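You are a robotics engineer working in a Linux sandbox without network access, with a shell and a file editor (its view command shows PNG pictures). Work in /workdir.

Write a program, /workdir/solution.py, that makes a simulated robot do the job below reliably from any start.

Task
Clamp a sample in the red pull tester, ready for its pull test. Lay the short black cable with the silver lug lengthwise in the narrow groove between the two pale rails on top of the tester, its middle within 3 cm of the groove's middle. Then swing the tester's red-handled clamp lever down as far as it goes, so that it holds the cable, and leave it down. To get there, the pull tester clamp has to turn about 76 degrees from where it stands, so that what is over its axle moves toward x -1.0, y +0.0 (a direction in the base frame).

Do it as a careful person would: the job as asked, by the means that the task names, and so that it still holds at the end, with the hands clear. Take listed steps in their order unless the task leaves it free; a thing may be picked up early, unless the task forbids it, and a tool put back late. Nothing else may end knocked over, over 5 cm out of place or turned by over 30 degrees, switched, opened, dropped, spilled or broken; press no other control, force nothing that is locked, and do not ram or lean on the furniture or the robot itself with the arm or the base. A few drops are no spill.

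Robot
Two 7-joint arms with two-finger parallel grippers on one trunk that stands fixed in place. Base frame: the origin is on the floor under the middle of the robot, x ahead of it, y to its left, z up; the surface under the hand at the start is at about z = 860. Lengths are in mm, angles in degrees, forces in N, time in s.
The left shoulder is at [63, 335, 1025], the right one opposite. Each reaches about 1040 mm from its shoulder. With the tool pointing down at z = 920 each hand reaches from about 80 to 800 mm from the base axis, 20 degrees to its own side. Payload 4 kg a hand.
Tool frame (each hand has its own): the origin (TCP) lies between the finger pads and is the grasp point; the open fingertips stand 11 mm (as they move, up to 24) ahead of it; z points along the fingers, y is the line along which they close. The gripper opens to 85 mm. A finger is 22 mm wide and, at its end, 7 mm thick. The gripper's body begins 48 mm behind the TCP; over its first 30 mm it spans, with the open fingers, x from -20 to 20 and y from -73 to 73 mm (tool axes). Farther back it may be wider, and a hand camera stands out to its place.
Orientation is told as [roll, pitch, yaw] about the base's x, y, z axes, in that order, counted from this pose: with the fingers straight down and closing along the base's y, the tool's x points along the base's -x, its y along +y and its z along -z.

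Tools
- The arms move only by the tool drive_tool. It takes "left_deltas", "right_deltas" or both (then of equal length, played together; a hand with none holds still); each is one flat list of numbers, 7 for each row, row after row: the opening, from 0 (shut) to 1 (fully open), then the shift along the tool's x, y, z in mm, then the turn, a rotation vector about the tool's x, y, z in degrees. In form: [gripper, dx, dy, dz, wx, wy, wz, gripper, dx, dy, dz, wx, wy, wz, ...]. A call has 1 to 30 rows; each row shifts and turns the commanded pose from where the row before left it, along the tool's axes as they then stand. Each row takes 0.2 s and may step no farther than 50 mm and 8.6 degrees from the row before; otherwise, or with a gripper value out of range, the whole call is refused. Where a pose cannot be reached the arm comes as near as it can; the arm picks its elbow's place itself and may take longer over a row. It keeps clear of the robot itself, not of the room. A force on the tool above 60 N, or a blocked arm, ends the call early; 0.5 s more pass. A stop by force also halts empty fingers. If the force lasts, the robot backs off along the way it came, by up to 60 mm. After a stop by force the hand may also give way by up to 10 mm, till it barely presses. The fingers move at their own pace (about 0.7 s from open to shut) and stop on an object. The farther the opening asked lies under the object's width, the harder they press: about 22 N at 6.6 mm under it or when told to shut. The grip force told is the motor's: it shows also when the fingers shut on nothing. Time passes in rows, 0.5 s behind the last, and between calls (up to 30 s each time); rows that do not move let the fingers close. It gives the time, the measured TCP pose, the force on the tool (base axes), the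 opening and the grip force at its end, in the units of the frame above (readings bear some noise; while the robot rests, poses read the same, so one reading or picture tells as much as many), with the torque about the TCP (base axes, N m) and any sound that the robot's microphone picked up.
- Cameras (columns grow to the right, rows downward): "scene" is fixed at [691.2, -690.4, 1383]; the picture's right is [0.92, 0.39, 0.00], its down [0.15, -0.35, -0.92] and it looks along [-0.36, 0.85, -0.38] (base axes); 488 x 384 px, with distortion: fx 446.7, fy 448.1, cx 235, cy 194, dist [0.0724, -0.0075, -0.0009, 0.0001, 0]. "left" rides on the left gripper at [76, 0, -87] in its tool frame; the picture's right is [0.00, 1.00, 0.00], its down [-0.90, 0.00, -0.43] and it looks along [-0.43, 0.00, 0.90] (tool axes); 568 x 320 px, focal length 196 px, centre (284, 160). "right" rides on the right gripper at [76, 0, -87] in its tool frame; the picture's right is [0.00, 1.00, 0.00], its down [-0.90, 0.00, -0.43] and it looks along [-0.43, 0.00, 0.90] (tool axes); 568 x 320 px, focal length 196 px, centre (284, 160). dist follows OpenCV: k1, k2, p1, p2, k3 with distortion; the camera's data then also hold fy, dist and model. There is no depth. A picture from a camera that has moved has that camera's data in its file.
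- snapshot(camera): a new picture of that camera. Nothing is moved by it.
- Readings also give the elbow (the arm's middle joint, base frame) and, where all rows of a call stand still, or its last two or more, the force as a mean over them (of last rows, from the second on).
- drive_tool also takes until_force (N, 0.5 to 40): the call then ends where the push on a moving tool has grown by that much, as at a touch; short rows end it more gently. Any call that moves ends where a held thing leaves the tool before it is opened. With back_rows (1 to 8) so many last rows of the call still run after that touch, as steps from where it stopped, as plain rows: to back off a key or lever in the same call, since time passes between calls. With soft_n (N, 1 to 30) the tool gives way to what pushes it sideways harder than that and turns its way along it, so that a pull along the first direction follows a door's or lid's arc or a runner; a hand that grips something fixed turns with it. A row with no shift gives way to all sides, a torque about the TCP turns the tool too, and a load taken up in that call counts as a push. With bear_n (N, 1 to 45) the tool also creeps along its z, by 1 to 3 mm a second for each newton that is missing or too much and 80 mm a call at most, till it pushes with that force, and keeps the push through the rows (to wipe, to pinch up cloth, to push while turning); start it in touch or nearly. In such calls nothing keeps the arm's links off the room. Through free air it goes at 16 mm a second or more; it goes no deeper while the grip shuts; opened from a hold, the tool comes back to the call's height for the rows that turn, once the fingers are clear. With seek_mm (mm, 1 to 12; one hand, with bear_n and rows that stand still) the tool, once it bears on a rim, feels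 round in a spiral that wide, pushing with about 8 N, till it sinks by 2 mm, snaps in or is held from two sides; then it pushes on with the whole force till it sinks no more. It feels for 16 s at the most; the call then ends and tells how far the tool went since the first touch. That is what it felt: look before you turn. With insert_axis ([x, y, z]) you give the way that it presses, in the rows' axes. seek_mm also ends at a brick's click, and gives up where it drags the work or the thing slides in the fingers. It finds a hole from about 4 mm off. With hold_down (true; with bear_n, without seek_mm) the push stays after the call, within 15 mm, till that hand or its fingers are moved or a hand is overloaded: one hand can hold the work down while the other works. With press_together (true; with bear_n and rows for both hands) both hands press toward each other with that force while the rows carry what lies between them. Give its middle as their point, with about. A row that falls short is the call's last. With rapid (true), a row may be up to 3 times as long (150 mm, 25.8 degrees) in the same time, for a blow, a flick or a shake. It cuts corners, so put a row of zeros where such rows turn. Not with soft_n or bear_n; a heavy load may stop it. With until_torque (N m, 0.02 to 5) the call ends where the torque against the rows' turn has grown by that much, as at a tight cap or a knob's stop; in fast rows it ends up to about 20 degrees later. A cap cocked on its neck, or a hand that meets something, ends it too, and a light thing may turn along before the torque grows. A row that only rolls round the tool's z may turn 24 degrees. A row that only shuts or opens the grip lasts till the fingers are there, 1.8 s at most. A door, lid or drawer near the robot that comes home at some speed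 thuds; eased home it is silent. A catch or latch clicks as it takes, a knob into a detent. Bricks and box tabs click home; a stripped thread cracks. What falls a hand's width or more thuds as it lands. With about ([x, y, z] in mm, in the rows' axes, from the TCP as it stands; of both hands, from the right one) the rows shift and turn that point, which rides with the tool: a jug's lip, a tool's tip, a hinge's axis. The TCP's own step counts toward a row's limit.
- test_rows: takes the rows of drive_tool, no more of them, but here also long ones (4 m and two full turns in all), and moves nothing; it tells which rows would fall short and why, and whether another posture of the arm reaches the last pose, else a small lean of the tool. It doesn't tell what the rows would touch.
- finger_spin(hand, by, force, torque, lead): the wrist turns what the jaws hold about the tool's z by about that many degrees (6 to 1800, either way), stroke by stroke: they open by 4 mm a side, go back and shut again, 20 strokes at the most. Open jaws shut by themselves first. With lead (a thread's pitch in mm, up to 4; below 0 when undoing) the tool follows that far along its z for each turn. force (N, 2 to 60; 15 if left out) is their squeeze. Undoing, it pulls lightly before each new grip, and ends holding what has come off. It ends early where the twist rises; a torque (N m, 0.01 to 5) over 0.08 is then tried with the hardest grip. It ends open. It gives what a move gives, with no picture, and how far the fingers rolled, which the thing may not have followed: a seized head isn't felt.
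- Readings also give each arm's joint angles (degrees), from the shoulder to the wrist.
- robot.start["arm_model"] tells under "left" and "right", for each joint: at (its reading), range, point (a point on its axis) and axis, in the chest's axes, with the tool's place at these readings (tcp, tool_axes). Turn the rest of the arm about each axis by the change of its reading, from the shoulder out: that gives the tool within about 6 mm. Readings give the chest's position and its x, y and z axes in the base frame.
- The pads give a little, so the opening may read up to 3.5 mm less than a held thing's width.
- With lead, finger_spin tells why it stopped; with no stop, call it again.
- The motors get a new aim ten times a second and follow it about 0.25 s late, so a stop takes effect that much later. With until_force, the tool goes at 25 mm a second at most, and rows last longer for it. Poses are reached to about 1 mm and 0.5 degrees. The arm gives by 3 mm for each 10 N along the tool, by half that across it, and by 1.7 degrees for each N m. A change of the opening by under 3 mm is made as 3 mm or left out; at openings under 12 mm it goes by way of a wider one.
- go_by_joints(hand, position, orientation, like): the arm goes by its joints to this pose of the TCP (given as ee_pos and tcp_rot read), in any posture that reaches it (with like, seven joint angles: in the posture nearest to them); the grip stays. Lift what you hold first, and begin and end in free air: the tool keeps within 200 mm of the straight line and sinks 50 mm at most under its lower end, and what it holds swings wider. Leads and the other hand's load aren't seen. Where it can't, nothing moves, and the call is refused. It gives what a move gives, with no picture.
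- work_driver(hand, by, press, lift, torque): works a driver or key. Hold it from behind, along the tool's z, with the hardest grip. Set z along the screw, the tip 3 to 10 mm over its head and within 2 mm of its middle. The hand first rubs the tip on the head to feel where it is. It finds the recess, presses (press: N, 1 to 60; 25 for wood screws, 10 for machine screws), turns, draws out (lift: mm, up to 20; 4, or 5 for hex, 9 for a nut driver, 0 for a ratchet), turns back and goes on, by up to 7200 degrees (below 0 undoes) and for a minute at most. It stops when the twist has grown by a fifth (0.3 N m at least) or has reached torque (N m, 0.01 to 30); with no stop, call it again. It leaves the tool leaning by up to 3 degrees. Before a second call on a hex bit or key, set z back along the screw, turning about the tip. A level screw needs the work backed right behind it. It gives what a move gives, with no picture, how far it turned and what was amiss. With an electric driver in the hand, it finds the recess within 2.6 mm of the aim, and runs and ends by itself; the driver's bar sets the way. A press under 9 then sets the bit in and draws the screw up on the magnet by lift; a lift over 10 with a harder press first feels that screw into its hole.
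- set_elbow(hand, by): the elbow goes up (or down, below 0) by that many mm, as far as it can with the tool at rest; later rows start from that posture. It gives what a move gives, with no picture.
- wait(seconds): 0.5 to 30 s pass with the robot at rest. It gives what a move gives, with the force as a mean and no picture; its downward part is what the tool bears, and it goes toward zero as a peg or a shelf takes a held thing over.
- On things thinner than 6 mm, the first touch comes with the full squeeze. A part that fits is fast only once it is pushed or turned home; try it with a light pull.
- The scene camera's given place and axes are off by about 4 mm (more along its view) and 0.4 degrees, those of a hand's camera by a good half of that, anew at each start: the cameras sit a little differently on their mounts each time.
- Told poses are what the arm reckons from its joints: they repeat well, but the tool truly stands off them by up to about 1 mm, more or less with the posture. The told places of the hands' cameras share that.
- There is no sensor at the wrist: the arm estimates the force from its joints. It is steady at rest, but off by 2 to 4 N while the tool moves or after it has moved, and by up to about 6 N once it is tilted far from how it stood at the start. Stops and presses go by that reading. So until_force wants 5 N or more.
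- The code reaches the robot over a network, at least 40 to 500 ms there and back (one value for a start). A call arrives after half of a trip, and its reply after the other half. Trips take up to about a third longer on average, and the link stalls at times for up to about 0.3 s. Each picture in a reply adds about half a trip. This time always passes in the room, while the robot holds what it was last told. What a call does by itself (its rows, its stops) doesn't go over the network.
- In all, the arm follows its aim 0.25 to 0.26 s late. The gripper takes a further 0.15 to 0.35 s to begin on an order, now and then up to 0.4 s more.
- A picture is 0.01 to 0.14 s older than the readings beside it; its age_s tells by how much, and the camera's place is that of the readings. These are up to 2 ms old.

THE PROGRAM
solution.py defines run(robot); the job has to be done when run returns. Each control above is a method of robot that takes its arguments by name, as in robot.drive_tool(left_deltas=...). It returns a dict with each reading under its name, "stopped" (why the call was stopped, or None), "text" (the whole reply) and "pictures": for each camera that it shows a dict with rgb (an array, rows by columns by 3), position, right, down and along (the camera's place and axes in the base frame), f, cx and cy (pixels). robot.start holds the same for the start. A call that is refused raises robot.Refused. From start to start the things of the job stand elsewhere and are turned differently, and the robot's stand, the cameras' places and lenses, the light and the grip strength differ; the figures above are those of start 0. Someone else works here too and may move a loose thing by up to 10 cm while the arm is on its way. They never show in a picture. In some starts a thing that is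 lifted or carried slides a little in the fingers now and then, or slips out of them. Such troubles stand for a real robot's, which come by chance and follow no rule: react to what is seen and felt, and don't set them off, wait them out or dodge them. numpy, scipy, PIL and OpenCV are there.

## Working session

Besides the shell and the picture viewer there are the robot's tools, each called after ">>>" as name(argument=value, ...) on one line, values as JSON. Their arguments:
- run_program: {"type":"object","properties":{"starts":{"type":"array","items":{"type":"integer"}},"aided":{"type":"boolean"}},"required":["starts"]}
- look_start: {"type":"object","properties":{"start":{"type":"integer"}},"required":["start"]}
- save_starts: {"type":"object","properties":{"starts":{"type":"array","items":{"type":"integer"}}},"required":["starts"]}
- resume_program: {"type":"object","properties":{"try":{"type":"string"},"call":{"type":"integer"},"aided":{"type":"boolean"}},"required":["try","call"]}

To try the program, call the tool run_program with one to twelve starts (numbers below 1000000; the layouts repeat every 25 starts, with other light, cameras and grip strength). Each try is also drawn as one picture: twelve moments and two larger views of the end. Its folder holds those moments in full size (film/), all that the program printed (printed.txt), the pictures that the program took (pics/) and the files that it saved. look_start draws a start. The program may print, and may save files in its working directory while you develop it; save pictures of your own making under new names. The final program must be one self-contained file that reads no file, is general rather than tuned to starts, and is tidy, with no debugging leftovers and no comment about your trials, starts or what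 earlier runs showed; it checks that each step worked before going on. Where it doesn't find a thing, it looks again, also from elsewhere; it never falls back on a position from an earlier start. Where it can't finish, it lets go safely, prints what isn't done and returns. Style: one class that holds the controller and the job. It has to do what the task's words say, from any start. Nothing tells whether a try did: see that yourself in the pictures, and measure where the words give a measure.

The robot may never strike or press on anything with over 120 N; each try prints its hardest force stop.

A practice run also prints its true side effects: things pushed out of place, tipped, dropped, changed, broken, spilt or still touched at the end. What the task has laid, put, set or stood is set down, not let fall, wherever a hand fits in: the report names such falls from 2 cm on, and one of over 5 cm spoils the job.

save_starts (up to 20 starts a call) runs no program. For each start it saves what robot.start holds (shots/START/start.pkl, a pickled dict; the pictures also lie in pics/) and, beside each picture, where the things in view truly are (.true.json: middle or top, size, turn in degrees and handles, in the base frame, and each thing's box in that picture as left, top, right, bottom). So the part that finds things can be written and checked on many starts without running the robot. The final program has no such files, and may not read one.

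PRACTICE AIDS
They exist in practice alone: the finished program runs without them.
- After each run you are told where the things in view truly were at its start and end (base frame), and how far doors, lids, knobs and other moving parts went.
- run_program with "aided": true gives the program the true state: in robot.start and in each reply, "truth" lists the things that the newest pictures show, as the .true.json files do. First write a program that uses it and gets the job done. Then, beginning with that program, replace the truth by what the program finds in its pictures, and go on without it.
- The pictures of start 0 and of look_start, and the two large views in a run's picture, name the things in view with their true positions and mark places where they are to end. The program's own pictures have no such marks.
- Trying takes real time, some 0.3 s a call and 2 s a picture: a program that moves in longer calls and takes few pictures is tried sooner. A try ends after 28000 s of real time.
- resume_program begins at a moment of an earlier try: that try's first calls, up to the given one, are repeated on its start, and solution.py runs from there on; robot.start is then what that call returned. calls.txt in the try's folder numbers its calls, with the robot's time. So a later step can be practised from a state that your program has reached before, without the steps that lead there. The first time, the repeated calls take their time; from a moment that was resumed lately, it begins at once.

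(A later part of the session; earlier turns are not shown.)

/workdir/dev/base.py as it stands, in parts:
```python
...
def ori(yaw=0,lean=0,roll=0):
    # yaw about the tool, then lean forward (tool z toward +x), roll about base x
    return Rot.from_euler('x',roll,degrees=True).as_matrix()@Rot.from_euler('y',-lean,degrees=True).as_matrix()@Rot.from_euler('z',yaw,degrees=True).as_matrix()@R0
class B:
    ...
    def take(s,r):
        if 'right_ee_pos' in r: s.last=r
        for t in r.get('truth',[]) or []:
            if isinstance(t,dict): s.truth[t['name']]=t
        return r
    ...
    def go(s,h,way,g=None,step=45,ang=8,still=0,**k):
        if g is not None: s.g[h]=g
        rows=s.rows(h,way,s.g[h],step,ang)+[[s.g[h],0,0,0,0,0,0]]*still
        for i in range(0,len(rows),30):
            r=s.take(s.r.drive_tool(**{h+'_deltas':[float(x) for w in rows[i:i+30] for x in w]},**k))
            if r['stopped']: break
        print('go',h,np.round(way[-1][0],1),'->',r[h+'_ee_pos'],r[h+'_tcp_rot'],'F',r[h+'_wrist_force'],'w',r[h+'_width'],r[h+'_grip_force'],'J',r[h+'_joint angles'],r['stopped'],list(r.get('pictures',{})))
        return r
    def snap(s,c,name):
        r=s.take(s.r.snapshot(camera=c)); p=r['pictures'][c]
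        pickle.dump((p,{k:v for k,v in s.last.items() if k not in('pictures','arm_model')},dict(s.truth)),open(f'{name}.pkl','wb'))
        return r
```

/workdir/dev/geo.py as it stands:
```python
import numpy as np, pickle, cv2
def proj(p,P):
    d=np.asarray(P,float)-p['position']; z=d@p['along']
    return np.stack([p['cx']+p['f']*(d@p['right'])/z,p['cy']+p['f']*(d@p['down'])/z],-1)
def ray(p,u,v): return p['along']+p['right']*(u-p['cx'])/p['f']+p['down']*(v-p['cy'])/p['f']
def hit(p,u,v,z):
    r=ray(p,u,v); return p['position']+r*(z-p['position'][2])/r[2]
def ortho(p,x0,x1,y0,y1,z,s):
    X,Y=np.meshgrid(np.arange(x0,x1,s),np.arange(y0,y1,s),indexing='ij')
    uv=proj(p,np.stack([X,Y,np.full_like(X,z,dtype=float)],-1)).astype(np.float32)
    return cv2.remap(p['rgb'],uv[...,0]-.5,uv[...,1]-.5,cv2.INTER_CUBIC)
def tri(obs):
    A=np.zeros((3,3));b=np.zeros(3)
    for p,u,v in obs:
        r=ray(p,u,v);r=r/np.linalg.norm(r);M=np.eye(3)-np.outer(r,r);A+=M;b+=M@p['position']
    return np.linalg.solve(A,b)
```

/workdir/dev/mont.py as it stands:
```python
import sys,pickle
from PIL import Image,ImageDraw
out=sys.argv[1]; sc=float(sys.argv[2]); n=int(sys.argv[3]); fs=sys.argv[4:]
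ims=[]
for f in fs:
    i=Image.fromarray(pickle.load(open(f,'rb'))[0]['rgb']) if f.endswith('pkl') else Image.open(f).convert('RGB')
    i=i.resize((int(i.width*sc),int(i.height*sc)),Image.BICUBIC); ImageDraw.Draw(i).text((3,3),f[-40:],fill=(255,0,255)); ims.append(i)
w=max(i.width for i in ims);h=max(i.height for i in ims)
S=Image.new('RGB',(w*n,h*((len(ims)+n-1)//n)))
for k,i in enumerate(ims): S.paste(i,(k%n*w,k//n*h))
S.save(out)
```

>>> resume_program(try="004_start0", call=40, aided=true)

```text
start 0: the program ran to its end; ended at 91 s after 42 calls; force stops 0; side effects: none; picture: runs/005_start0/film.png
truly, at the start (base frame, mm): crimped cable tail middle [399.0, -90.0, 865.0], turned 90.0 degrees; pull tester groove top [600.0, -10.0, 940.0], turned -90.0 degrees; pull tester clamp middle [634.0, 40.0, 1037.0], turned to 80.0 degrees (shut 0.0, open 80.0); pull tester wheel middle [608.0, -206.0, 990.0], turned to 0.0 degrees (shut 0.0, open 360.0); bag of cable ties middle [431.0, 149.0, 866.0]; pull tester zero button middle [524.0, -60.0, 912.0], slid to -0.0 (shut 0.0, open 4.0); stripped cable tail middle [415.0, -330.0, 868.0], turned -90.0 degrees; stripped cable tail middle [440.0, -330.0, 868.0], turned -90.0 degrees; stripped tail tray middle [440.0, -330.0, 872.0], turned -180.0 degrees; stripped cable tail middle [465.0, -330.0, 868.0], turned -90.0 degrees; hot air dial middle [490.0, 375.0, 891.0], turned to 0.0 degrees (shut 0.0, open 120.0); length of yellow wire middle [398.0, 402.0, 862.0]; sleeved cable tail middle [379.0, 416.0, 865.0], turned -94.0 degrees
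truly, at the end (base frame, mm): crimped cable tail middle [603.0, -10.0, 945.0], turned 92.0 degrees; pull tester groove top [600.0, -10.0, 940.0], turned -90.0 degrees; pull tester clamp middle [567.0, 40.0, 957.0], turned to -0.0 degrees (shut 0.0, open 80.0); pull tester zero button middle [524.0, -60.0, 912.0], slid to -0.0 (shut 0.0, open 4.0); pull tester wheel middle [608.0, -206.0, 990.0], turned to 0.0 degrees (shut 0.0, open 360.0); bag of cable ties middle [431.0, 149.0, 866.0]; sleeved cable tail middle [379.0, 416.0, 865.0], turned -94.0 degrees; length of yellow wire middle [398.0, 402.0, 862.0]; hot air dial middle [490.0, 375.0, 891.0], turned to 0.0 degrees (shut 0.0, open 120.0); wiring bench first drawer middle [481.0, 0.0, 735.0], slid to 0.0 (shut 0.0, open 360.0); stripped cable tail middle [440.0, -330.0, 868.0], turned -90.0 degrees; stripped cable tail middle [465.0, -330.0, 868.0], turned -90.0 degrees; stripped cable tail middle [415.0, -330.0, 868.0], turned -90.0 degrees; stripped tail tray middle [440.0, -330.0, 872.0], turned -180.0 degrees
truly, parts that move: pull tester clamp turns from 0 (shut) to 80 (open) degrees: 80 at the start, -0 to 80 on the way, -0 at the end; pull tester wheel turns from 0 (shut) to 360 (open) degrees: 0 at the start, 0 to 0 on the way, 0 at the end; pull tester zero button slides from 0 (shut) to 4 (open) mm: -0 at the start, -0 to -0 on the way, -0 at the end; hot air dial turns from 0 (shut) to 120 (open) degrees: 0 at the start, 0 to 0 on the way, 0 at the end; wiring bench first drawer slides from 0 (shut) to 360 (open) mm: 0 at the start, 0 to 0 on the way, 0 at the end
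[10.27, 0.43, 10.1] [-0.43, -0.37, -0.1] 30.8 []
go right [ 521.7   40.  1037.9] -> [519.5, 39.8, 1039.1] [0.1, -29.9, 0.2] F [8.5, -2.5, 12.5] w 0.0 12.3 J [50.2, 25.3, 0.0, 82.7, 27.8, 55.0, 117.2] None []
    20 [8.6, -2.45, 12.5] [-0.13, -0.13, 0.05] 20.3 []
go right [ 515.3   40.  1020.2] -> [513.0, 39.9, 1020.6] [0.0, -29.6, 0.2] F [3.6, -2.9, 14.7] w 0.0 12.2 J [50.9, 25.8, 0.2, 85.5, 28.7, 52.6, 115.0] None []
    12 [3.88, -3.0, 14.54] [-0.35, -0.19, -0.08] 12.1 []
go right [ 513.1   40.  1011. ] -> [510.5, 40.1, 1011.5] [-0.2, -29.9, 0.0] F [0.1, -6.1, 14.8] w 0.0 12.0 J [51.6, 26.2, 0.5, 86.7, 29.6, 51.4, 113.3] None []
    8 [0.37, -6.15, 14.68] [-0.15, 0.04, 0.1] 8.2 []
go right [ 512.2   40.  1006.3] -> [509.8, 40.5, 1005.6] [-0.3, -29.6, 0.1] F [-4.2, -4.9, 15.5] w 0.0 11.9 J [51.5, 26.6, 0.5, 87.1, 29.6, 50.9, 113.1] None []
    6 [-4.07, -5.61, 15.74] [-0.37, 0.1, 0.01] 5.7 []
go right [ 511.5   40.  1001.7] -> [509.7, 40.5, 1002.2] [0.2, -30.0, 0.1] F [-7.0, -3.5, 17.2] w 0.0 14.7 J [51.6, 26.5, 0.7, 88.2, 30.1, 49.4, 112.4] None []
    4 [-6.87, -3.52, 16.84] [-0.55, 0.17, -0.1] 4.3 []
go right [510.9  40.  997. ] -> [511.5, 42.6, 997.0] [0.5, -30.1, 0.1] F [-5.4, -2.2, 15.1] w 0.0 16.9 J [51.6, 26.9, 0.7, 88.5, 30.4, 48.4, 112.0] None []
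    2 [-5.41, -2.15, 15.09] [-0.31, -0.11, -0.02] 2.3 []
go right [510.5  40.  992.3] -> [511.0, 42.8, 992.7] [0.4, -30.4, -0.2] F [-3.4, 3.0, 16.3] w 0.0 16.6 J [52.1, 27.1, 1.2, 89.2, 31.1, 47.7, 110.7] None []
    0 [-3.65, 2.8, 16.37] [-0.24, -0.05, -0.15] 0.4 []
go right [510.3  40.  987.6] -> [511.1, 42.7, 991.6] [0.4, -30.0, 0.1] F [-1.9, 4.7, 20.2] w 0.0 17.5 J [51.7, 27.2, 0.8, 89.1, 30.7, 47.7, 111.4] None []
    -2 [-1.93, 4.61, 20.18] [-0.12, -0.03, -0.11] -0.0 []
go right [ 501.1   42.7 1051.6] -> [501.3, 38.3, 1036.2] [-1.0, -29.2, 0.2] F [0.0, 2.0, -1.4] w 0.0 17.7 J [51.3, 24.6, -1.0, 84.2, 28.8, 56.5, 114.8] None []
{'name': 'pull tester clamp', 'centre': [567.0, 40.0, 957.0], 'handles': [[515.0, 40.0, 957.0]], 'moves': 'turns', 'axis': [0.0, 1.0, 0.0], 'pivot': [648.0, 40.0, 957.0], 'now': -0.0, 'shut_open': [0.0, 80.0]}
go right [ 451.1   -7.3 1141.6] -> [450.7, -7.2, 1142.4] [0.1, -19.9, -0.4] F [-0.3, 2.2, -0.5] w 83.2 0.0 J [46.3, 16.2, -2.9, 73.0, 16.1, 77.9, 129.0] None []
{'name': 'pull tester clamp', 'centre': [567.0, 40.0, 957.0], 'handles': [[515.0, 40.0, 957.0]], 'moves': 'turns', 'axis': [0.0, 1.0, 0.0], 'pivot': [648.0, 40.0, 957.0], 'now': -0.0, 'shut_open': [0.0, 80.0]}
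```

```bash
cd /workdir/runs/005_start0; cut -c1-150 printed.txt | head -18;  python3 ../../dev/mont.py /tmp/a.png 1 3 a.pkl b.pkl bs.pkl t60.pkl t30.pkl t0.pkl cs.pkl c.pkl d.pkl
```

```text
go right [ 500.   20. 1170.] -> [500.0, 20.2, 1170.0] [0.0, -29.8, 0.3] F [0.3, 2.4, -1.7] w 0.0 16.9 J [47.7, 19.3, -4.3, 67.8, 25.1, 74.7, 126.0] No
go right [ 649.8   40.  1171.1] -> [650.4, 39.7, 1170.7] [0.0, -29.8, -0.1] F [-2.6, 0.7, 0.0] w 0.0 17.2 J [39.6, 40.4, -1.8, 32.1, 20.2, 84.3, 141.3
go right [ 649.8   40.  1121.1] -> [649.4, 39.6, 1121.1] [0.0, -30.0, -0.1] F [0.2, 1.7, 0.6] w 0.0 17.0 J [39.5, 37.9, -1.9, 46.3, 21.2, 73.3, 137.1]
go right [ 634.2   40.  1118.9] -> [638.8, 39.3, 1120.1] [-0.4, -30.6, 0.0] F [8.8, 2.7, -0.4] w 0.0 11.9 J [40.7, 36.1, -1.6, 49.9, 22.3, 71.7, 135.2
    78 [8.44, 2.73, -0.39] [-0.06, -0.16, -0.02] 80.0 []
go right [ 623.    40.  1117.3] -> [625.4, 39.3, 1118.4] [0.2, -30.3, -0.3] F [11.5, 4.4, 2.8] w 0.0 11.9 J [41.0, 34.3, -1.9, 53.4, 22.3, 70.3, 133.9
    74 [12.33, 4.1, 2.62] [-0.19, 0.06, -0.06] 75.1 []
go right [ 612.    40.  1114.7] -> [612.1, 39.1, 1114.7] [-0.1, -30.0, 0.0] F [14.0, 3.7, -0.2] w 0.0 11.3 J [41.9, 32.9, -2.0, 56.3, 22.7, 69.6, 132.
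    70 [14.16, 3.85, -0.19] [-0.12, 0.17, 0.03] 70.2 []
go right [ 585.8   40.  1104.7] -> [586.6, 39.2, 1104.9] [-0.1, -30.1, -0.1] F [14.1, 3.0, 2.2] w 0.0 12.3 J [43.8, 30.0, -1.9, 63.1, 24.0, 66.7, 129.
    60 [14.61, 3.52, 2.55] [-0.11, 0.06, -0.13] 60.2 []
go right [ 565.6   40.  1092.5] -> [566.6, 39.4, 1095.1] [0.2, -30.6, -0.2] F [15.3, 2.3, 3.9] w 0.0 12.8 J [45.4, 27.7, -1.8, 68.8, 25.3, 63.7, 125.6
    50 [15.69, 2.43, 3.91] [-0.27, -0.19, -0.09] 51.1 []
go right [ 547.9   40.  1077. ] -> [547.1, 39.6, 1079.8] [0.2, -30.2, -0.1] F [13.8, 1.5, 6.0] w 0.0 11.9 J [46.7, 26.3, -2.0, 73.7, 26.2, 61.3, 122.7
    40 [14.0, 1.33, 5.9] [-0.11, -0.42, -0.04] 40.7 []
go right [ 533.1   40.  1058.6] -> [531.8, 39.9, 1061.2] [-0.2, -29.8, 0.2] F [10.1, 0.5, 10.2] w 0.0 12.0 J [49.1, 25.8, -0.2, 77.8, 26.3, 58.9, 120.
    30 [10.27, 0.43, 10.1] [-0.43, -0.37, -0.1] 30.8 []
go right [ 521.7   40.  1037.9] -> [519.5, 39.8, 1039.1] [0.1, -29.9, 0.2] F [8.5, -2.5, 12.5] w 0.0 12.3 J [50.2, 25.3, 0.0, 82.7, 27.8, 55.0, 117.2]
```

View /tmp/a.png

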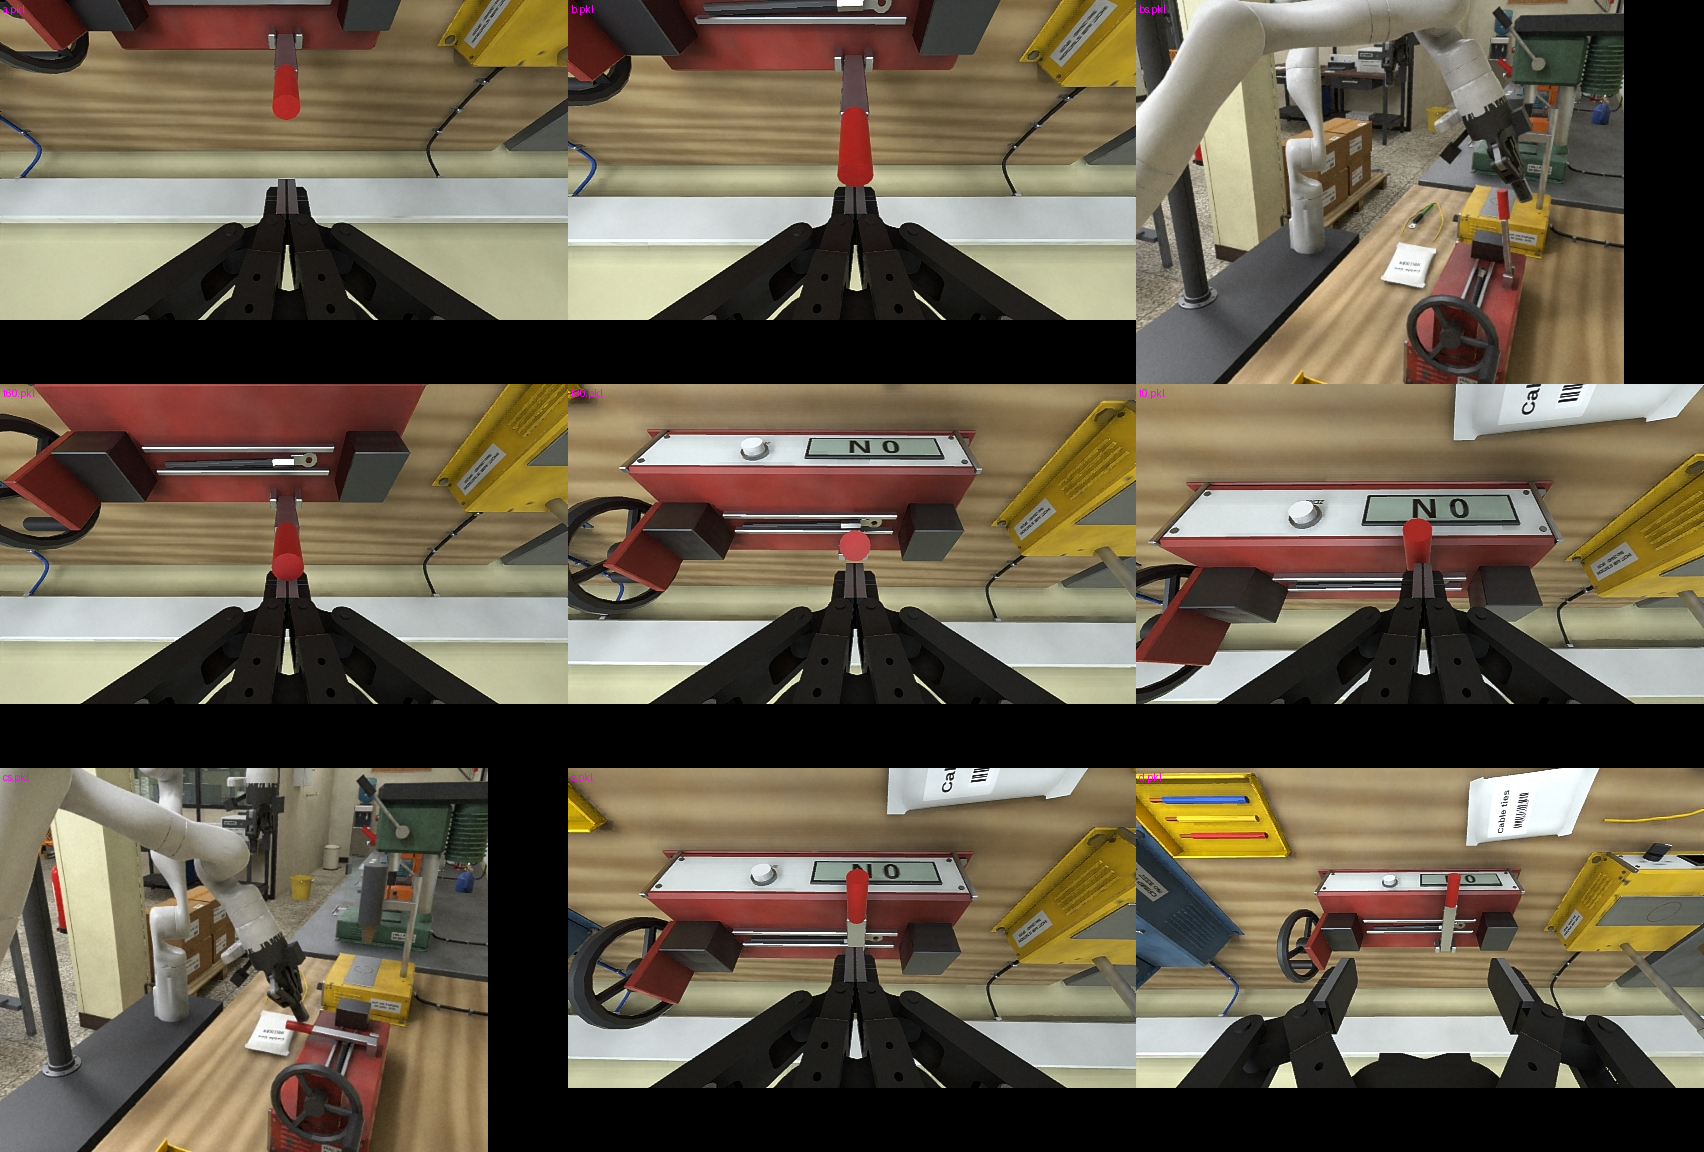

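```bash
cd /workdir; cat dev/base.py > solution.py; cat >> solution.py <<'E'
def run(robot):
    b=B(robot)
    b.go('left',[([380,200,1150],ori(90,0,-45))])
    b.go('right',[([380,-120,1080],ori(-90,0))],g=0.3,still=4); b.snap('left','a'); b.snap('right','ar')
    b.go('right',[([380,-120,1080],ori(0,0))],g=0.3,still=4); b.snap('left','b')
    b.go('right',[([380,-120,1080],ori(0,0))],g=0.,still=5); b.snap('right','c')
    r=robot.test_rows(right_deltas=[0,-200,0,0,0,0,0, 0,-300,0,0,0,0,0]); print(r)
    r=robot.test_rows(right_deltas=[0,-20,0,0,0,0,0]); print(r)
    b.go('left',[([300,480,1250],ori(60,0,0))]); b.snap('left','d')
E
```

```text
(no output)
```

>>> run_program(starts=[3], aided=true)

```text
start 3: the program ran to its end; ended at 19 s after 12 calls; force stops 0; side effects: none; picture: runs/006_start3/film.png
truly, at the start (base frame, mm): crimped cable tail middle [302.0, -305.0, 865.0], turned 90.0 degrees; pull tester groove top [600.0, -60.0, 940.0], turned -90.0 degrees; pull tester clamp middle [634.0, -10.0, 1037.0], turned to 80.0 degrees (shut 0.0, open 80.0); bag of cable ties middle [431.0, 99.0, 866.0]; pull tester wheel middle [608.0, -256.0, 990.0], turned to 0.0 degrees (shut 0.0, open 360.0); pull tester zero button middle [524.0, -110.0, 912.0], slid to -0.0 (shut 0.0, open 4.0); hot air dial middle [490.0, 325.0, 891.0], turned to -0.0 degrees (shut 0.0, open 120.0); length of yellow wire middle [398.0, 352.0, 862.0]; stripped cable tail middle [415.0, -380.0, 868.0], turned -90.0 degrees; stripped cable tail middle [440.0, -380.0, 868.0], turned -90.0 degrees; sleeved cable tail middle [379.0, 366.0, 865.0], turned -94.0 degrees; stripped tail tray middle [440.0, -380.0, 872.0], turned -180.0 degrees; stripped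 cable tail middle [465.0, -380.0, 868.0], turned -90.0 degrees
truly, at the end (base frame, mm): crimped cable tail middle [302.0, -305.0, 865.0], turned 90.0 degrees; pull tester groove top [600.0, -60.0, 940.0], turned -90.0 degrees; pull tester clamp middle [634.0, -10.0, 1037.0], turned to 80.0 degrees (shut 0.0, open 80.0); pull tester zero button middle [524.0, -110.0, 912.0], slid to -0.0 (shut 0.0, open 4.0); pull tester wheel middle [608.0, -256.0, 990.0], turned to 0.0 degrees (shut 0.0, open 360.0); bag of cable ties middle [431.0, 99.0, 866.0]; stripped cable tail middle [415.0, -380.0, 868.0], turned -90.0 degrees; stripped cable tail middle [440.0, -380.0, 868.0], turned -90.0 degrees; stripped tail tray middle [440.0, -380.0, 872.0], turned -180.0 degrees; stripped cable tail middle [465.0, -380.0, 868.0], turned -90.0 degrees; wiring bench first drawer middle [481.0, -50.0, 735.0], slid to 0.0 (shut 0.0, open 360.0); sleeved cable tail middle [379.0, 366.0, 865.0], turned -94.0 degrees; length of yellow wire middle [398.0, 352.0, 862.0]; hot air dial middle [490.0, 325.0, 891.0], turned to -0.0 degrees (shut 0.0, open 120.0)
truly, parts that move: pull tester clamp turns from 0 (shut) to 80 (open) degrees: 80 at the start, 80 to 80 on the way, 80 at the end; pull tester wheel turns from 0 (shut) to 360 (open) degrees: 0 at the start, 0 to 0 on the way, 0 at the end; pull tester zero button slides from 0 (shut) to 4 (open) mm: -0 at the start, -0 to -0 on the way, -0 at the end; hot air dial turns from 0 (shut) to 120 (open) degrees: -0 at the start, -0 to -0 on the way, -0 at the end; wiring bench first drawer slides from 0 (shut) to 360 (open) mm: 0 at the start, 0 to 0 on the way, 0 at the end
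'size': [169.0, 16.0, 10.0], 'yaw': 90.0, 'tilt': 0, 'foot_top_z': [860.0, 870.0]}, {'name': 'pull tester groove', 'top': [600.0, -60.0, 940.0], 'size': [200.0, 22.0], 'yaw': -90.0}, {'name': 'pull tester clamp', 'centre': [634.0, -10.0, 1037.0], 'handles': [[625.0, -10.0, 1088.0]], 'moves': 'turns', 'axis': [0.0, 1.0, 0.0], 'pivot': [648.0, -10.0, 957.0], 'now': 80.0, 'shut_open': [0.0, 80.0]}, {'name': 'pull tester zero button', 'centre': [524.0, -110.0, 912.0], 'handles': [[519.0, -110.0, 912.0]], 'moves': 'slides', 'axis': [1.0, 0.0, 0.0], 'now': -0.0, 'shut_open': [0.0, 4.0]}, {'name': 'pull tester wheel', 'centre': [608.0, -256.0, 990.0], 'handles': [[655.0, -292.0, 990.0]], 'moves': 'turns', 'axis': [0.0, 1.0, 0.0], 'pivot': [600.0, -232.0, 990.0], 'now': 0.0, 'shut_open': [0.0, 360.0]}, {'name': 'bag of cable ties', 'centre': [431.0, 99.0, 866.0], 'corners': [[378.0, 178.0, 872.0], [396.0, 11.0, 871.0], [485.0, 21.0, 867.0], [466.0, 188.0, 868.0]], 'top_z': 873.0}, {'name': 'hot air dial', 'centre': [490.0, 325.0, 891.0], 'handles': [[483.0, 325.0, 891.0]], 'moves': 'turns', 'axis': [1.0, 0.0, 0.0], 'pivot': [500.0, 325.0, 891.0], 'now': -0.0, 'shut_open': [0.0, 120.0]}, {'name': 'length of yellow wire', 'centre': [398.0, 352.0, 862.0], 'corners': [[385.0, 465.0, 862.0], [365.0, 228.0, 862.0], [448.0, 233.0, 862.0], [393.0, 468.0, 862.0]], 'top_z': 862.0}, {'name': 'sleeved cable tail', 'centre': [379.0, 366.0, 865.0], 'size': [169.0, 16.0, 10.0], 'yaw': -94.0, 'tilt': 0, 'foot_top_z': [860.0, 870.0]}, {'name': 'stripped cable tail', 'centre': [415.0, -380.0, 868.0], 'size': [140.0, 9.0, 10.0], 'yaw': -90.0, 'tilt': 0, 'foot_top_z': [863.0, 873.0]}, {'name': 'stripped cable tail', 'centre': [440.0, -380.0, 868.0], 'size': [140.0, 9.0, 10.0], 'yaw': -90.0, 'tilt':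 0, 'foot_top_z': [863.0, 873.0]}, {'name': 'stripped tail tray', 'centre': [440.0, -380.0, 872.0], 'size': [110.0, 190.0, 25.0], 'yaw': -180.0, 'tilt': 0, 'foot_top_z': [860.0, 885.0]}, {'name': 'stripped cable tail', 'centre': [465.0, -380.0, 868.0], 'size': [140.0, 9.0, 10.0], 'yaw': -90.0, 'tilt': 0, 'foot_top_z': [863.0, 873.0]}, {'name': 'wiring bench first drawer', 'centre': [481.0, -50.0, 735.0], 'handles': [[268.0, -50.0, 783.0]], 'moves': 'slides', 'axis': [-1.0, 0.0, 0.0], 'now': 0.0, 'shut_open': [0.0, 360.0]}], 'pictures': {}}
go left [ 300  480 1250] -> [299.9, 480.6, 1249.7] [0.0, 0.4, 60.3] F [0.3, -2.6, -2.0] w 85.3 0.0 J [-6.1, -2.0, 25.1, 70.6, 0.7, 111.6, 151.2] None []
```

```bash
cd /workdir/runs/006_start3; cut -c1-420 printed.txt; cat > /tmp/o.py <<'E'
import sys; sys.path.insert(0,'/workdir/dev')
from geo import *
ims=[]
for n in 'ab':
    p,st,_=pickle.load(open(f'/workdir/runs/006_start3/{n}.pkl','rb'))
    T=np.array(st['right_ee_pos']); s=2
    X,Z=np.meshgrid(np.arange(-160,160,1/s),np.arange(-260,50,1/s))
    uv=proj(p,np.stack([T[0]+X,T[1]+0*X,T[2]-Z],-1)).astype(np.float32)
    o=cv2.remap(p['rgb'],uv[...,0]-.5,uv[...,1]-.5,cv2.INTER_CUBIC); o=(255*(o/255.)**.6).astype(np.uint8)
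    for x in range(-160,160,20): cv2.line(o,((x+160)*s,0),((x+160)*s,620),(0,160,0)) if x%40==0 else 0;cv2.putText(o,str(x),((x+160)*s-8,615),0,.35,(255,0,0))
    for z in range(-260,50,20): cv2.line(o,(0,(z+260)*s),(640,(z+260)*s),(0,160,0)) if z%40==0 else 0;cv2.putText(o,str(z),(2,(z+260)*s),0,.35,(255,0,0))
    ims.append(o)
cv2.imwrite('/tmp/a.png',np.hstack(ims)[...,::-1])
E
python3 /tmp/o.py
```

```text
go left [ 380  200 1150] -> [380.3, 200.2, 1150.2] [-0.3, 45.0, 89.9] F [1.2, -1.5, -0.1] w 85.3 0.0 J [2.1, 3.3, 19.2, 100.9, -43.7, 91.8, 112.2] None []
go right [ 380 -120 1080] -> [380.4, -119.8, 1080.1] [0.1, 0.0, -90.1] F [-1.3, -1.3, 1.5] w 25.6 0.0 J [39.6, 9.7, 8.0, 89.5, -1.3, 80.8, 58.3] None []
go right [ 380 -120 1080] -> [380.4, -120.7, 1079.5] [0.1, 0.2, 0.0] F [-0.7, -0.3, 0.6] w 25.6 0.0 J [32.9, 10.0, 0.1, 89.2, -0.2, 80.9, 147.3] None []
go right [ 380 -120 1080] -> [379.9, -119.3, 1080.5] [-0.1, -0.2, 0.0] F [-0.3, -0.5, -0.3] w 0.0 25.6 J [33.3, 9.8, 0.0, 89.2, 0.2, 80.8, 146.6] None []
{'stopped': None, 'text': 'right hand would fall short: row 2 (row 2: joint 4, 6 at its end (1 is at the shoulder); short by 218.0 mm and 0.0 degrees; no clear posture reaches the last pose from here)', 'right hand would fall short': 'row 2 (row 2: joint 4, 6 at its end (1 is at the shoulder); short by 218.0 mm and 0.0 degrees; no clear posture reaches the last pose from here)', 'truth': [{'name': 'crimped cable tail
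{'stopped': None, 'text': 'every row is in reach', 'every row is in reach': '', 'truth': [{'name': 'crimped cable tail', 'centre': [302.0, -305.0, 865.0], 'size': [169.0, 16.0, 10.0], 'yaw': 90.0, 'tilt': 0, 'foot_top_z': [860.0, 870.0]}, {'name': 'pull tester groove', 'top': [600.0, -60.0, 940.0], 'size': [200.0, 22.0], 'yaw': -90.0}, {'name': 'pull tester clamp', 'centre': [634.0, -10.0, 1037.0], 'handles': [[625.0
go left [ 300  480 1250] -> [299.9, 480.6, 1249.7] [0.0, 0.4, 60.3] F [0.3, -2.6, -2.0] w 85.3 0.0 J [-6.1, -2.0, 25.1, 70.6, 0.7, 111.6, 151.2] None []
```

View /tmp/a.png

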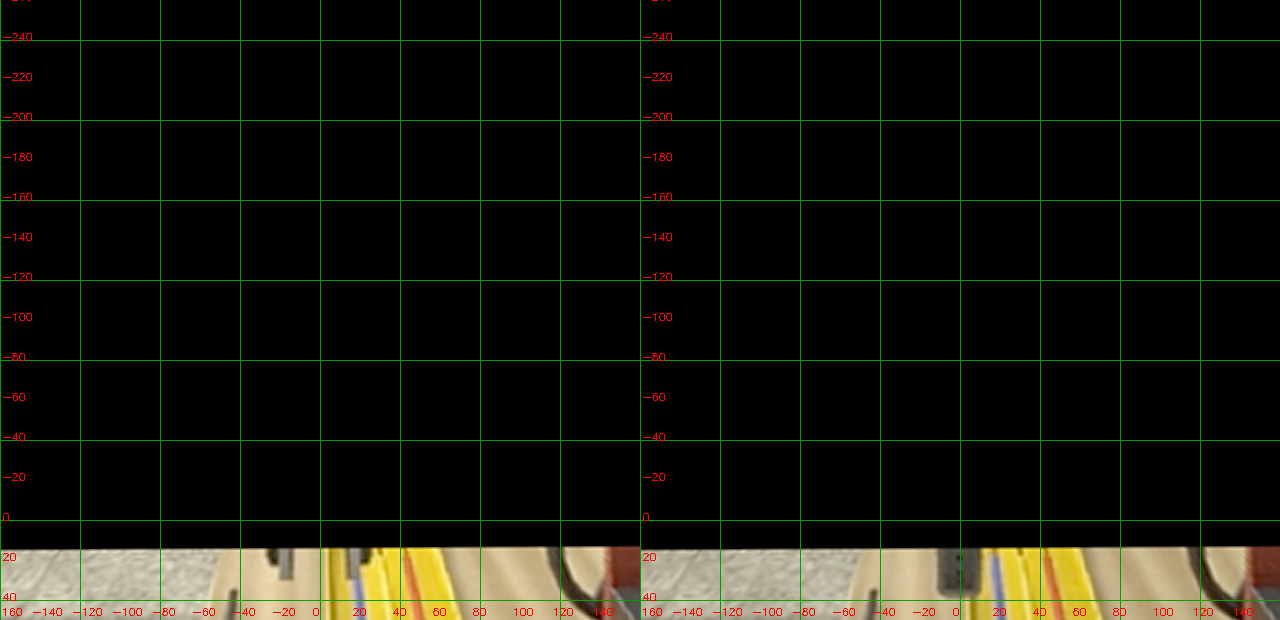

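```bash
cd /workdir; cat dev/base.py > solution.py; cat >> solution.py <<'E'
def run(robot):
    b=B(robot)
    b.go('left',[([380,120,1180],ori(90,0,-88))])
    b.go('right',[([380,-120,1100],ori(-90,0))],g=0.3,still=4); b.snap('left','a')
    b.go('right',[([380,-120,1100],ori(0,0))],g=0.3,still=4); b.snap('left','b')
E
```

```text
(no output)
```

>>> run_program(starts=[3])

```text
start 3: the program ran to its end; ended at 13 s after 5 calls; force stops 0; side effects: none; picture: runs/007_start3/film.png
truly, at the start (base frame, mm): crimped cable tail middle [302.0, -305.0, 865.0], turned 90.0 degrees; pull tester groove top [600.0, -60.0, 940.0], turned -90.0 degrees; pull tester clamp middle [634.0, -10.0, 1037.0], turned to 80.0 degrees (shut 0.0, open 80.0); bag of cable ties middle [431.0, 99.0, 866.0]; pull tester wheel middle [608.0, -256.0, 990.0], turned to 0.0 degrees (shut 0.0, open 360.0); pull tester zero button middle [524.0, -110.0, 912.0], slid to -0.0 (shut 0.0, open 4.0); hot air dial middle [490.0, 325.0, 891.0], turned to -0.0 degrees (shut 0.0, open 120.0); length of yellow wire middle [398.0, 352.0, 862.0]; stripped cable tail middle [415.0, -380.0, 868.0], turned -90.0 degrees; stripped cable tail middle [440.0, -380.0, 868.0], turned -90.0 degrees; sleeved cable tail middle [379.0, 366.0, 865.0], turned -94.0 degrees; stripped tail tray middle [440.0, -380.0, 872.0], turned -180.0 degrees; stripped cable tail middle [465.0, -380.0, 868.0], turned -90.0 degrees
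truly, at the end (base frame, mm): crimped cable tail middle [302.0, -305.0, 865.0], turned 90.0 degrees; pull tester groove top [600.0, -60.0, 940.0], turned -90.0 degrees; pull tester clamp middle [634.0, -10.0, 1037.0], turned to 80.0 degrees (shut 0.0, open 80.0); pull tester zero button middle [524.0, -110.0, 912.0], slid to -0.0 (shut 0.0, open 4.0); pull tester wheel middle [608.0, -256.0, 990.0], turned to 0.0 degrees (shut 0.0, open 360.0); bag of cable ties middle [431.0, 99.0, 866.0]; stripped cable tail middle [415.0, -380.0, 868.0], turned -90.0 degrees; stripped cable tail middle [440.0, -380.0, 868.0], turned -90.0 degrees; stripped tail tray middle [440.0, -380.0, 872.0], turned -180.0 degrees; stripped cable tail middle [465.0, -380.0, 868.0], turned -90.0 degrees; hot air dial middle [490.0, 325.0, 891.0], turned to -0.0 degrees (shut 0.0, open 120.0); wiring bench first drawer middle [481.0, -50.0, 735.0], slid to 0.0 (shut 0.0, open 360.0); length of yellow wire middle [398.0, 352.0, 862.0]; sleeved cable tail middle [379.0, 366.0, 865.0], turned -94.0 degrees
truly, parts that move: pull tester clamp turns from 0 (shut) to 80 (open) degrees: 80 at the start, 80 to 80 on the way, 80 at the end; pull tester wheel turns from 0 (shut) to 360 (open) degrees: 0 at the start, 0 to 0 on the way, 0 at the end; pull tester zero button slides from 0 (shut) to 4 (open) mm: -0 at the start, -0 to -0 on the way, -0 at the end; hot air dial turns from 0 (shut) to 120 (open) degrees: -0 at the start, -0 to -0 on the way, -0 at the end; wiring bench first drawer slides from 0 (shut) to 360 (open) mm: 0 at the start, 0 to 0 on the way, 0 at the end
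go left [ 380  120 1180] -> [380.0, 120.1, 1180.2] [4.7, 88.2, 94.8] F [0.4, 0.5, -1.2] w 85.3 0.0 J [-7.3, 17.5, 12.6, 121.6, -76.5, 103.9, 141.1] None []
go right [ 380 -120 1100] -> [380.3, -120.0, 1099.6] [-0.2, -0.1, -89.8] F [-0.4, -0.9, 2.0] w 25.6 0.0 J [39.6, 9.6, 8.1, 86.0, -1.4, 84.7, 58.6] None []
go right [ 380 -120 1100] -> [380.2, -119.8, 1099.8] [0.1, -0.2, -0.2] F [-0.8, -0.3, 1.2] w 25.6 0.1 J [30.2, 9.5, -3.5, 86.1, 0.6, 84.2, 146.1] None []
```

```bash
cd /workdir; d=$(ls -d runs/*start3 | tail -1); sed -i "s#runs/006_start3#$d#" /tmp/o.py; python3 /tmp/o.py
```

```text
(no output)
```

View /tmp/a.png

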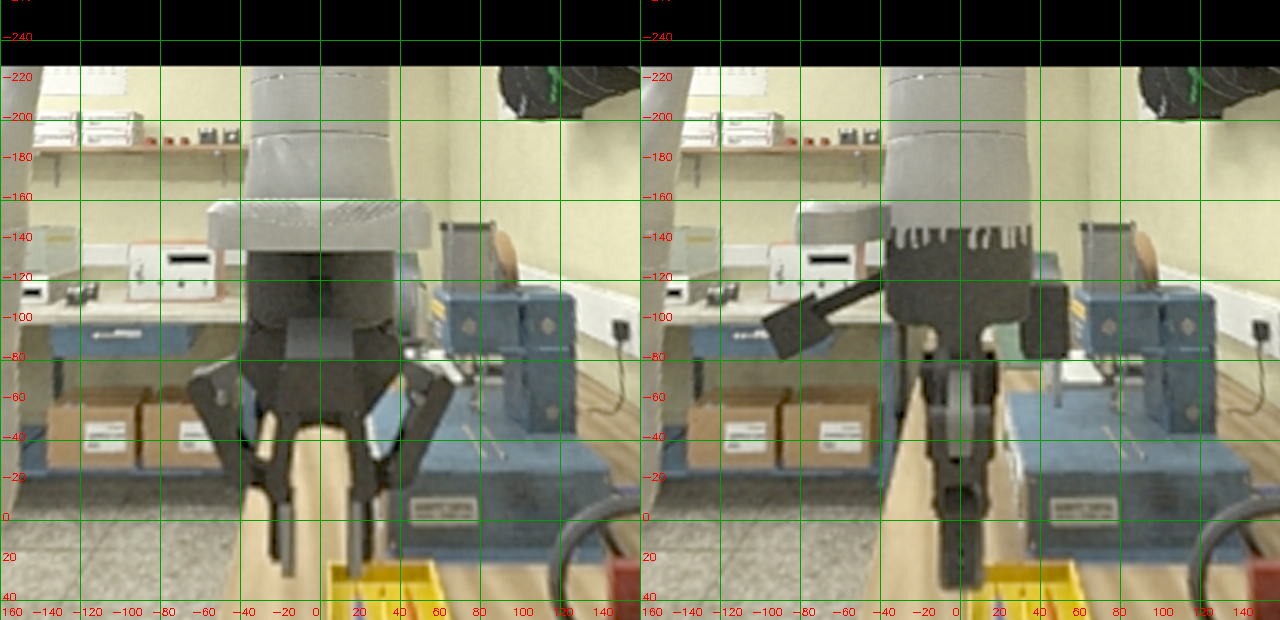

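```bash
cd /workdir; cat > /tmp/o.py <<'E'
import sys; sys.path.insert(0,'/workdir/dev')
from geo import *
np.set_printoptions(linewidth=250,precision=1,suppress=True)
L=lambda r,n:pickle.load(open(f'/workdir/runs/{r}_start0/{n}.pkl','rb'))[0]
p=L('004','g'); o=ortho(p,379,420,-190,10,865,0.25).astype(float)
prof=o[76:96].mean(0); ys=np.arange(-190,10,.25); dark=prof.max(1)<90
print('rod',ys[dark][0],ys[dark][-1])
for y in (-150,-100,-70,-45,-28,-14):
    c=o[:,int((y+190)*4)]; f=c.max(1); s=(c.max(1)-c.min(1))/c.max(1); m=np.arange(379,420,.25)[(s<0.22)|(f<70)]; print(y,m.min(),m.max(),m.max()-m.min(),c[80].round())
p=L('005','c'); o=ortho(p,470,560,20,60,957,0.25).astype(float); r=np.log((o[...,0]+5)/(o[...,1]+5))
print(r[::8,84]); print(r[100,::4])
p=L('004','b0'); print(p['rgb'][174:216:4,262:312:2,1])
E
python3 /tmp/o.py
```

```text
rod -177.25 9.75
-150 396.75 405.5 8.75 [81. 82. 85.]
-100 397.0 407.0 10.0 [64. 66. 67.]
-70 396.25 409.75 13.5 [69. 70. 74.]
-45 395.75 407.25 11.5 [221. 232. 232.]
-28 394.75 406.5 11.75 [171. 176. 178.]
-14 392.75 409.25 16.5 [124. 126. 122.]
[ 0.2  0.3  0.7  0.1 -0.  -0.1 -0.4  0.2  0.7  1.3  1.3  1.2  1.3  1.3  1.3  1.3  1.2  1.2  1.2  1.3  1.3  1.3  1.3  1.2  1.2  1.2  1.2  1.2  1.2  1.2  1.2  1.2  1.2  1.2  1.2  1.2  1.2  1.2  1.2  1.2  1.2  1.   0.4  0.1 -0. ]
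[-0.1 -0.1 -0.1 -0.1 -0.1 -0.1 -0.1 -0.1 -0.1 -0.1 -0.1 -0.1 -0.   0.3  1.   1.3  1.3  1.3  1.3  1.3  1.3  1.3  1.3  1.3  1.3  1.3  1.3  1.3  1.3  1.3  1.1  0.3  0.  -0.1 -0.1 -0.1 -0.1 -0.1 -0.1 -0.1]
[[ 60  59  54  57  60  57  54  54  48  48  56  57  57  56  59  56  55  58  57  56  56  52  52  51  53]
 [255 255 255 255 255 255 255 255 255 255 255 255 255 255 255 255 255 255 255 255 255 255 255 255 255]
 [ 78  75  74  67  66  66  68  68 108 113 112 122  37 118 110 110 109  59  59  59  58  57  53  51  53]
 [ 74  76  74  75  67  71  69  67 110 108 109 117  35 123 109 108 110  79  58  56  55  63  55  54  63]
 [ 78  78  80  28  35  32  33  30 111 107 105 117  33 121 107 107 107  78  30  33  36  34  41  40 107]
 [128 127  68  36  34  31  28  26 107 104 105 114  33 106 105 105 105 105  28  30  31  35  32  71  96]
 [156 166  35  35  35  30  29  27 105 103 105 111  32 107 104 106 106 116  26  32  31  34  32  67  82]
 [123 138  27  35  34  36  28  53 104 102 102 109  33  88 105 105 102 108  23  30  31  34  33  30  81]
 [161  94  33  33  32  29  25  96  99 101 100 108  34  73 103 100  99 103  28  27  29  33  34  31  86]
 [129  29  33  29  29  26  24  98  99  97  98 105  33  74 102 101  97  98  72  26  26  28  32  29  86]
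 [171  21  26  36  40  43  40  36   6   6  52  42   9   8  37  33  36  34  33  41  41  40  39  27  27]]
```

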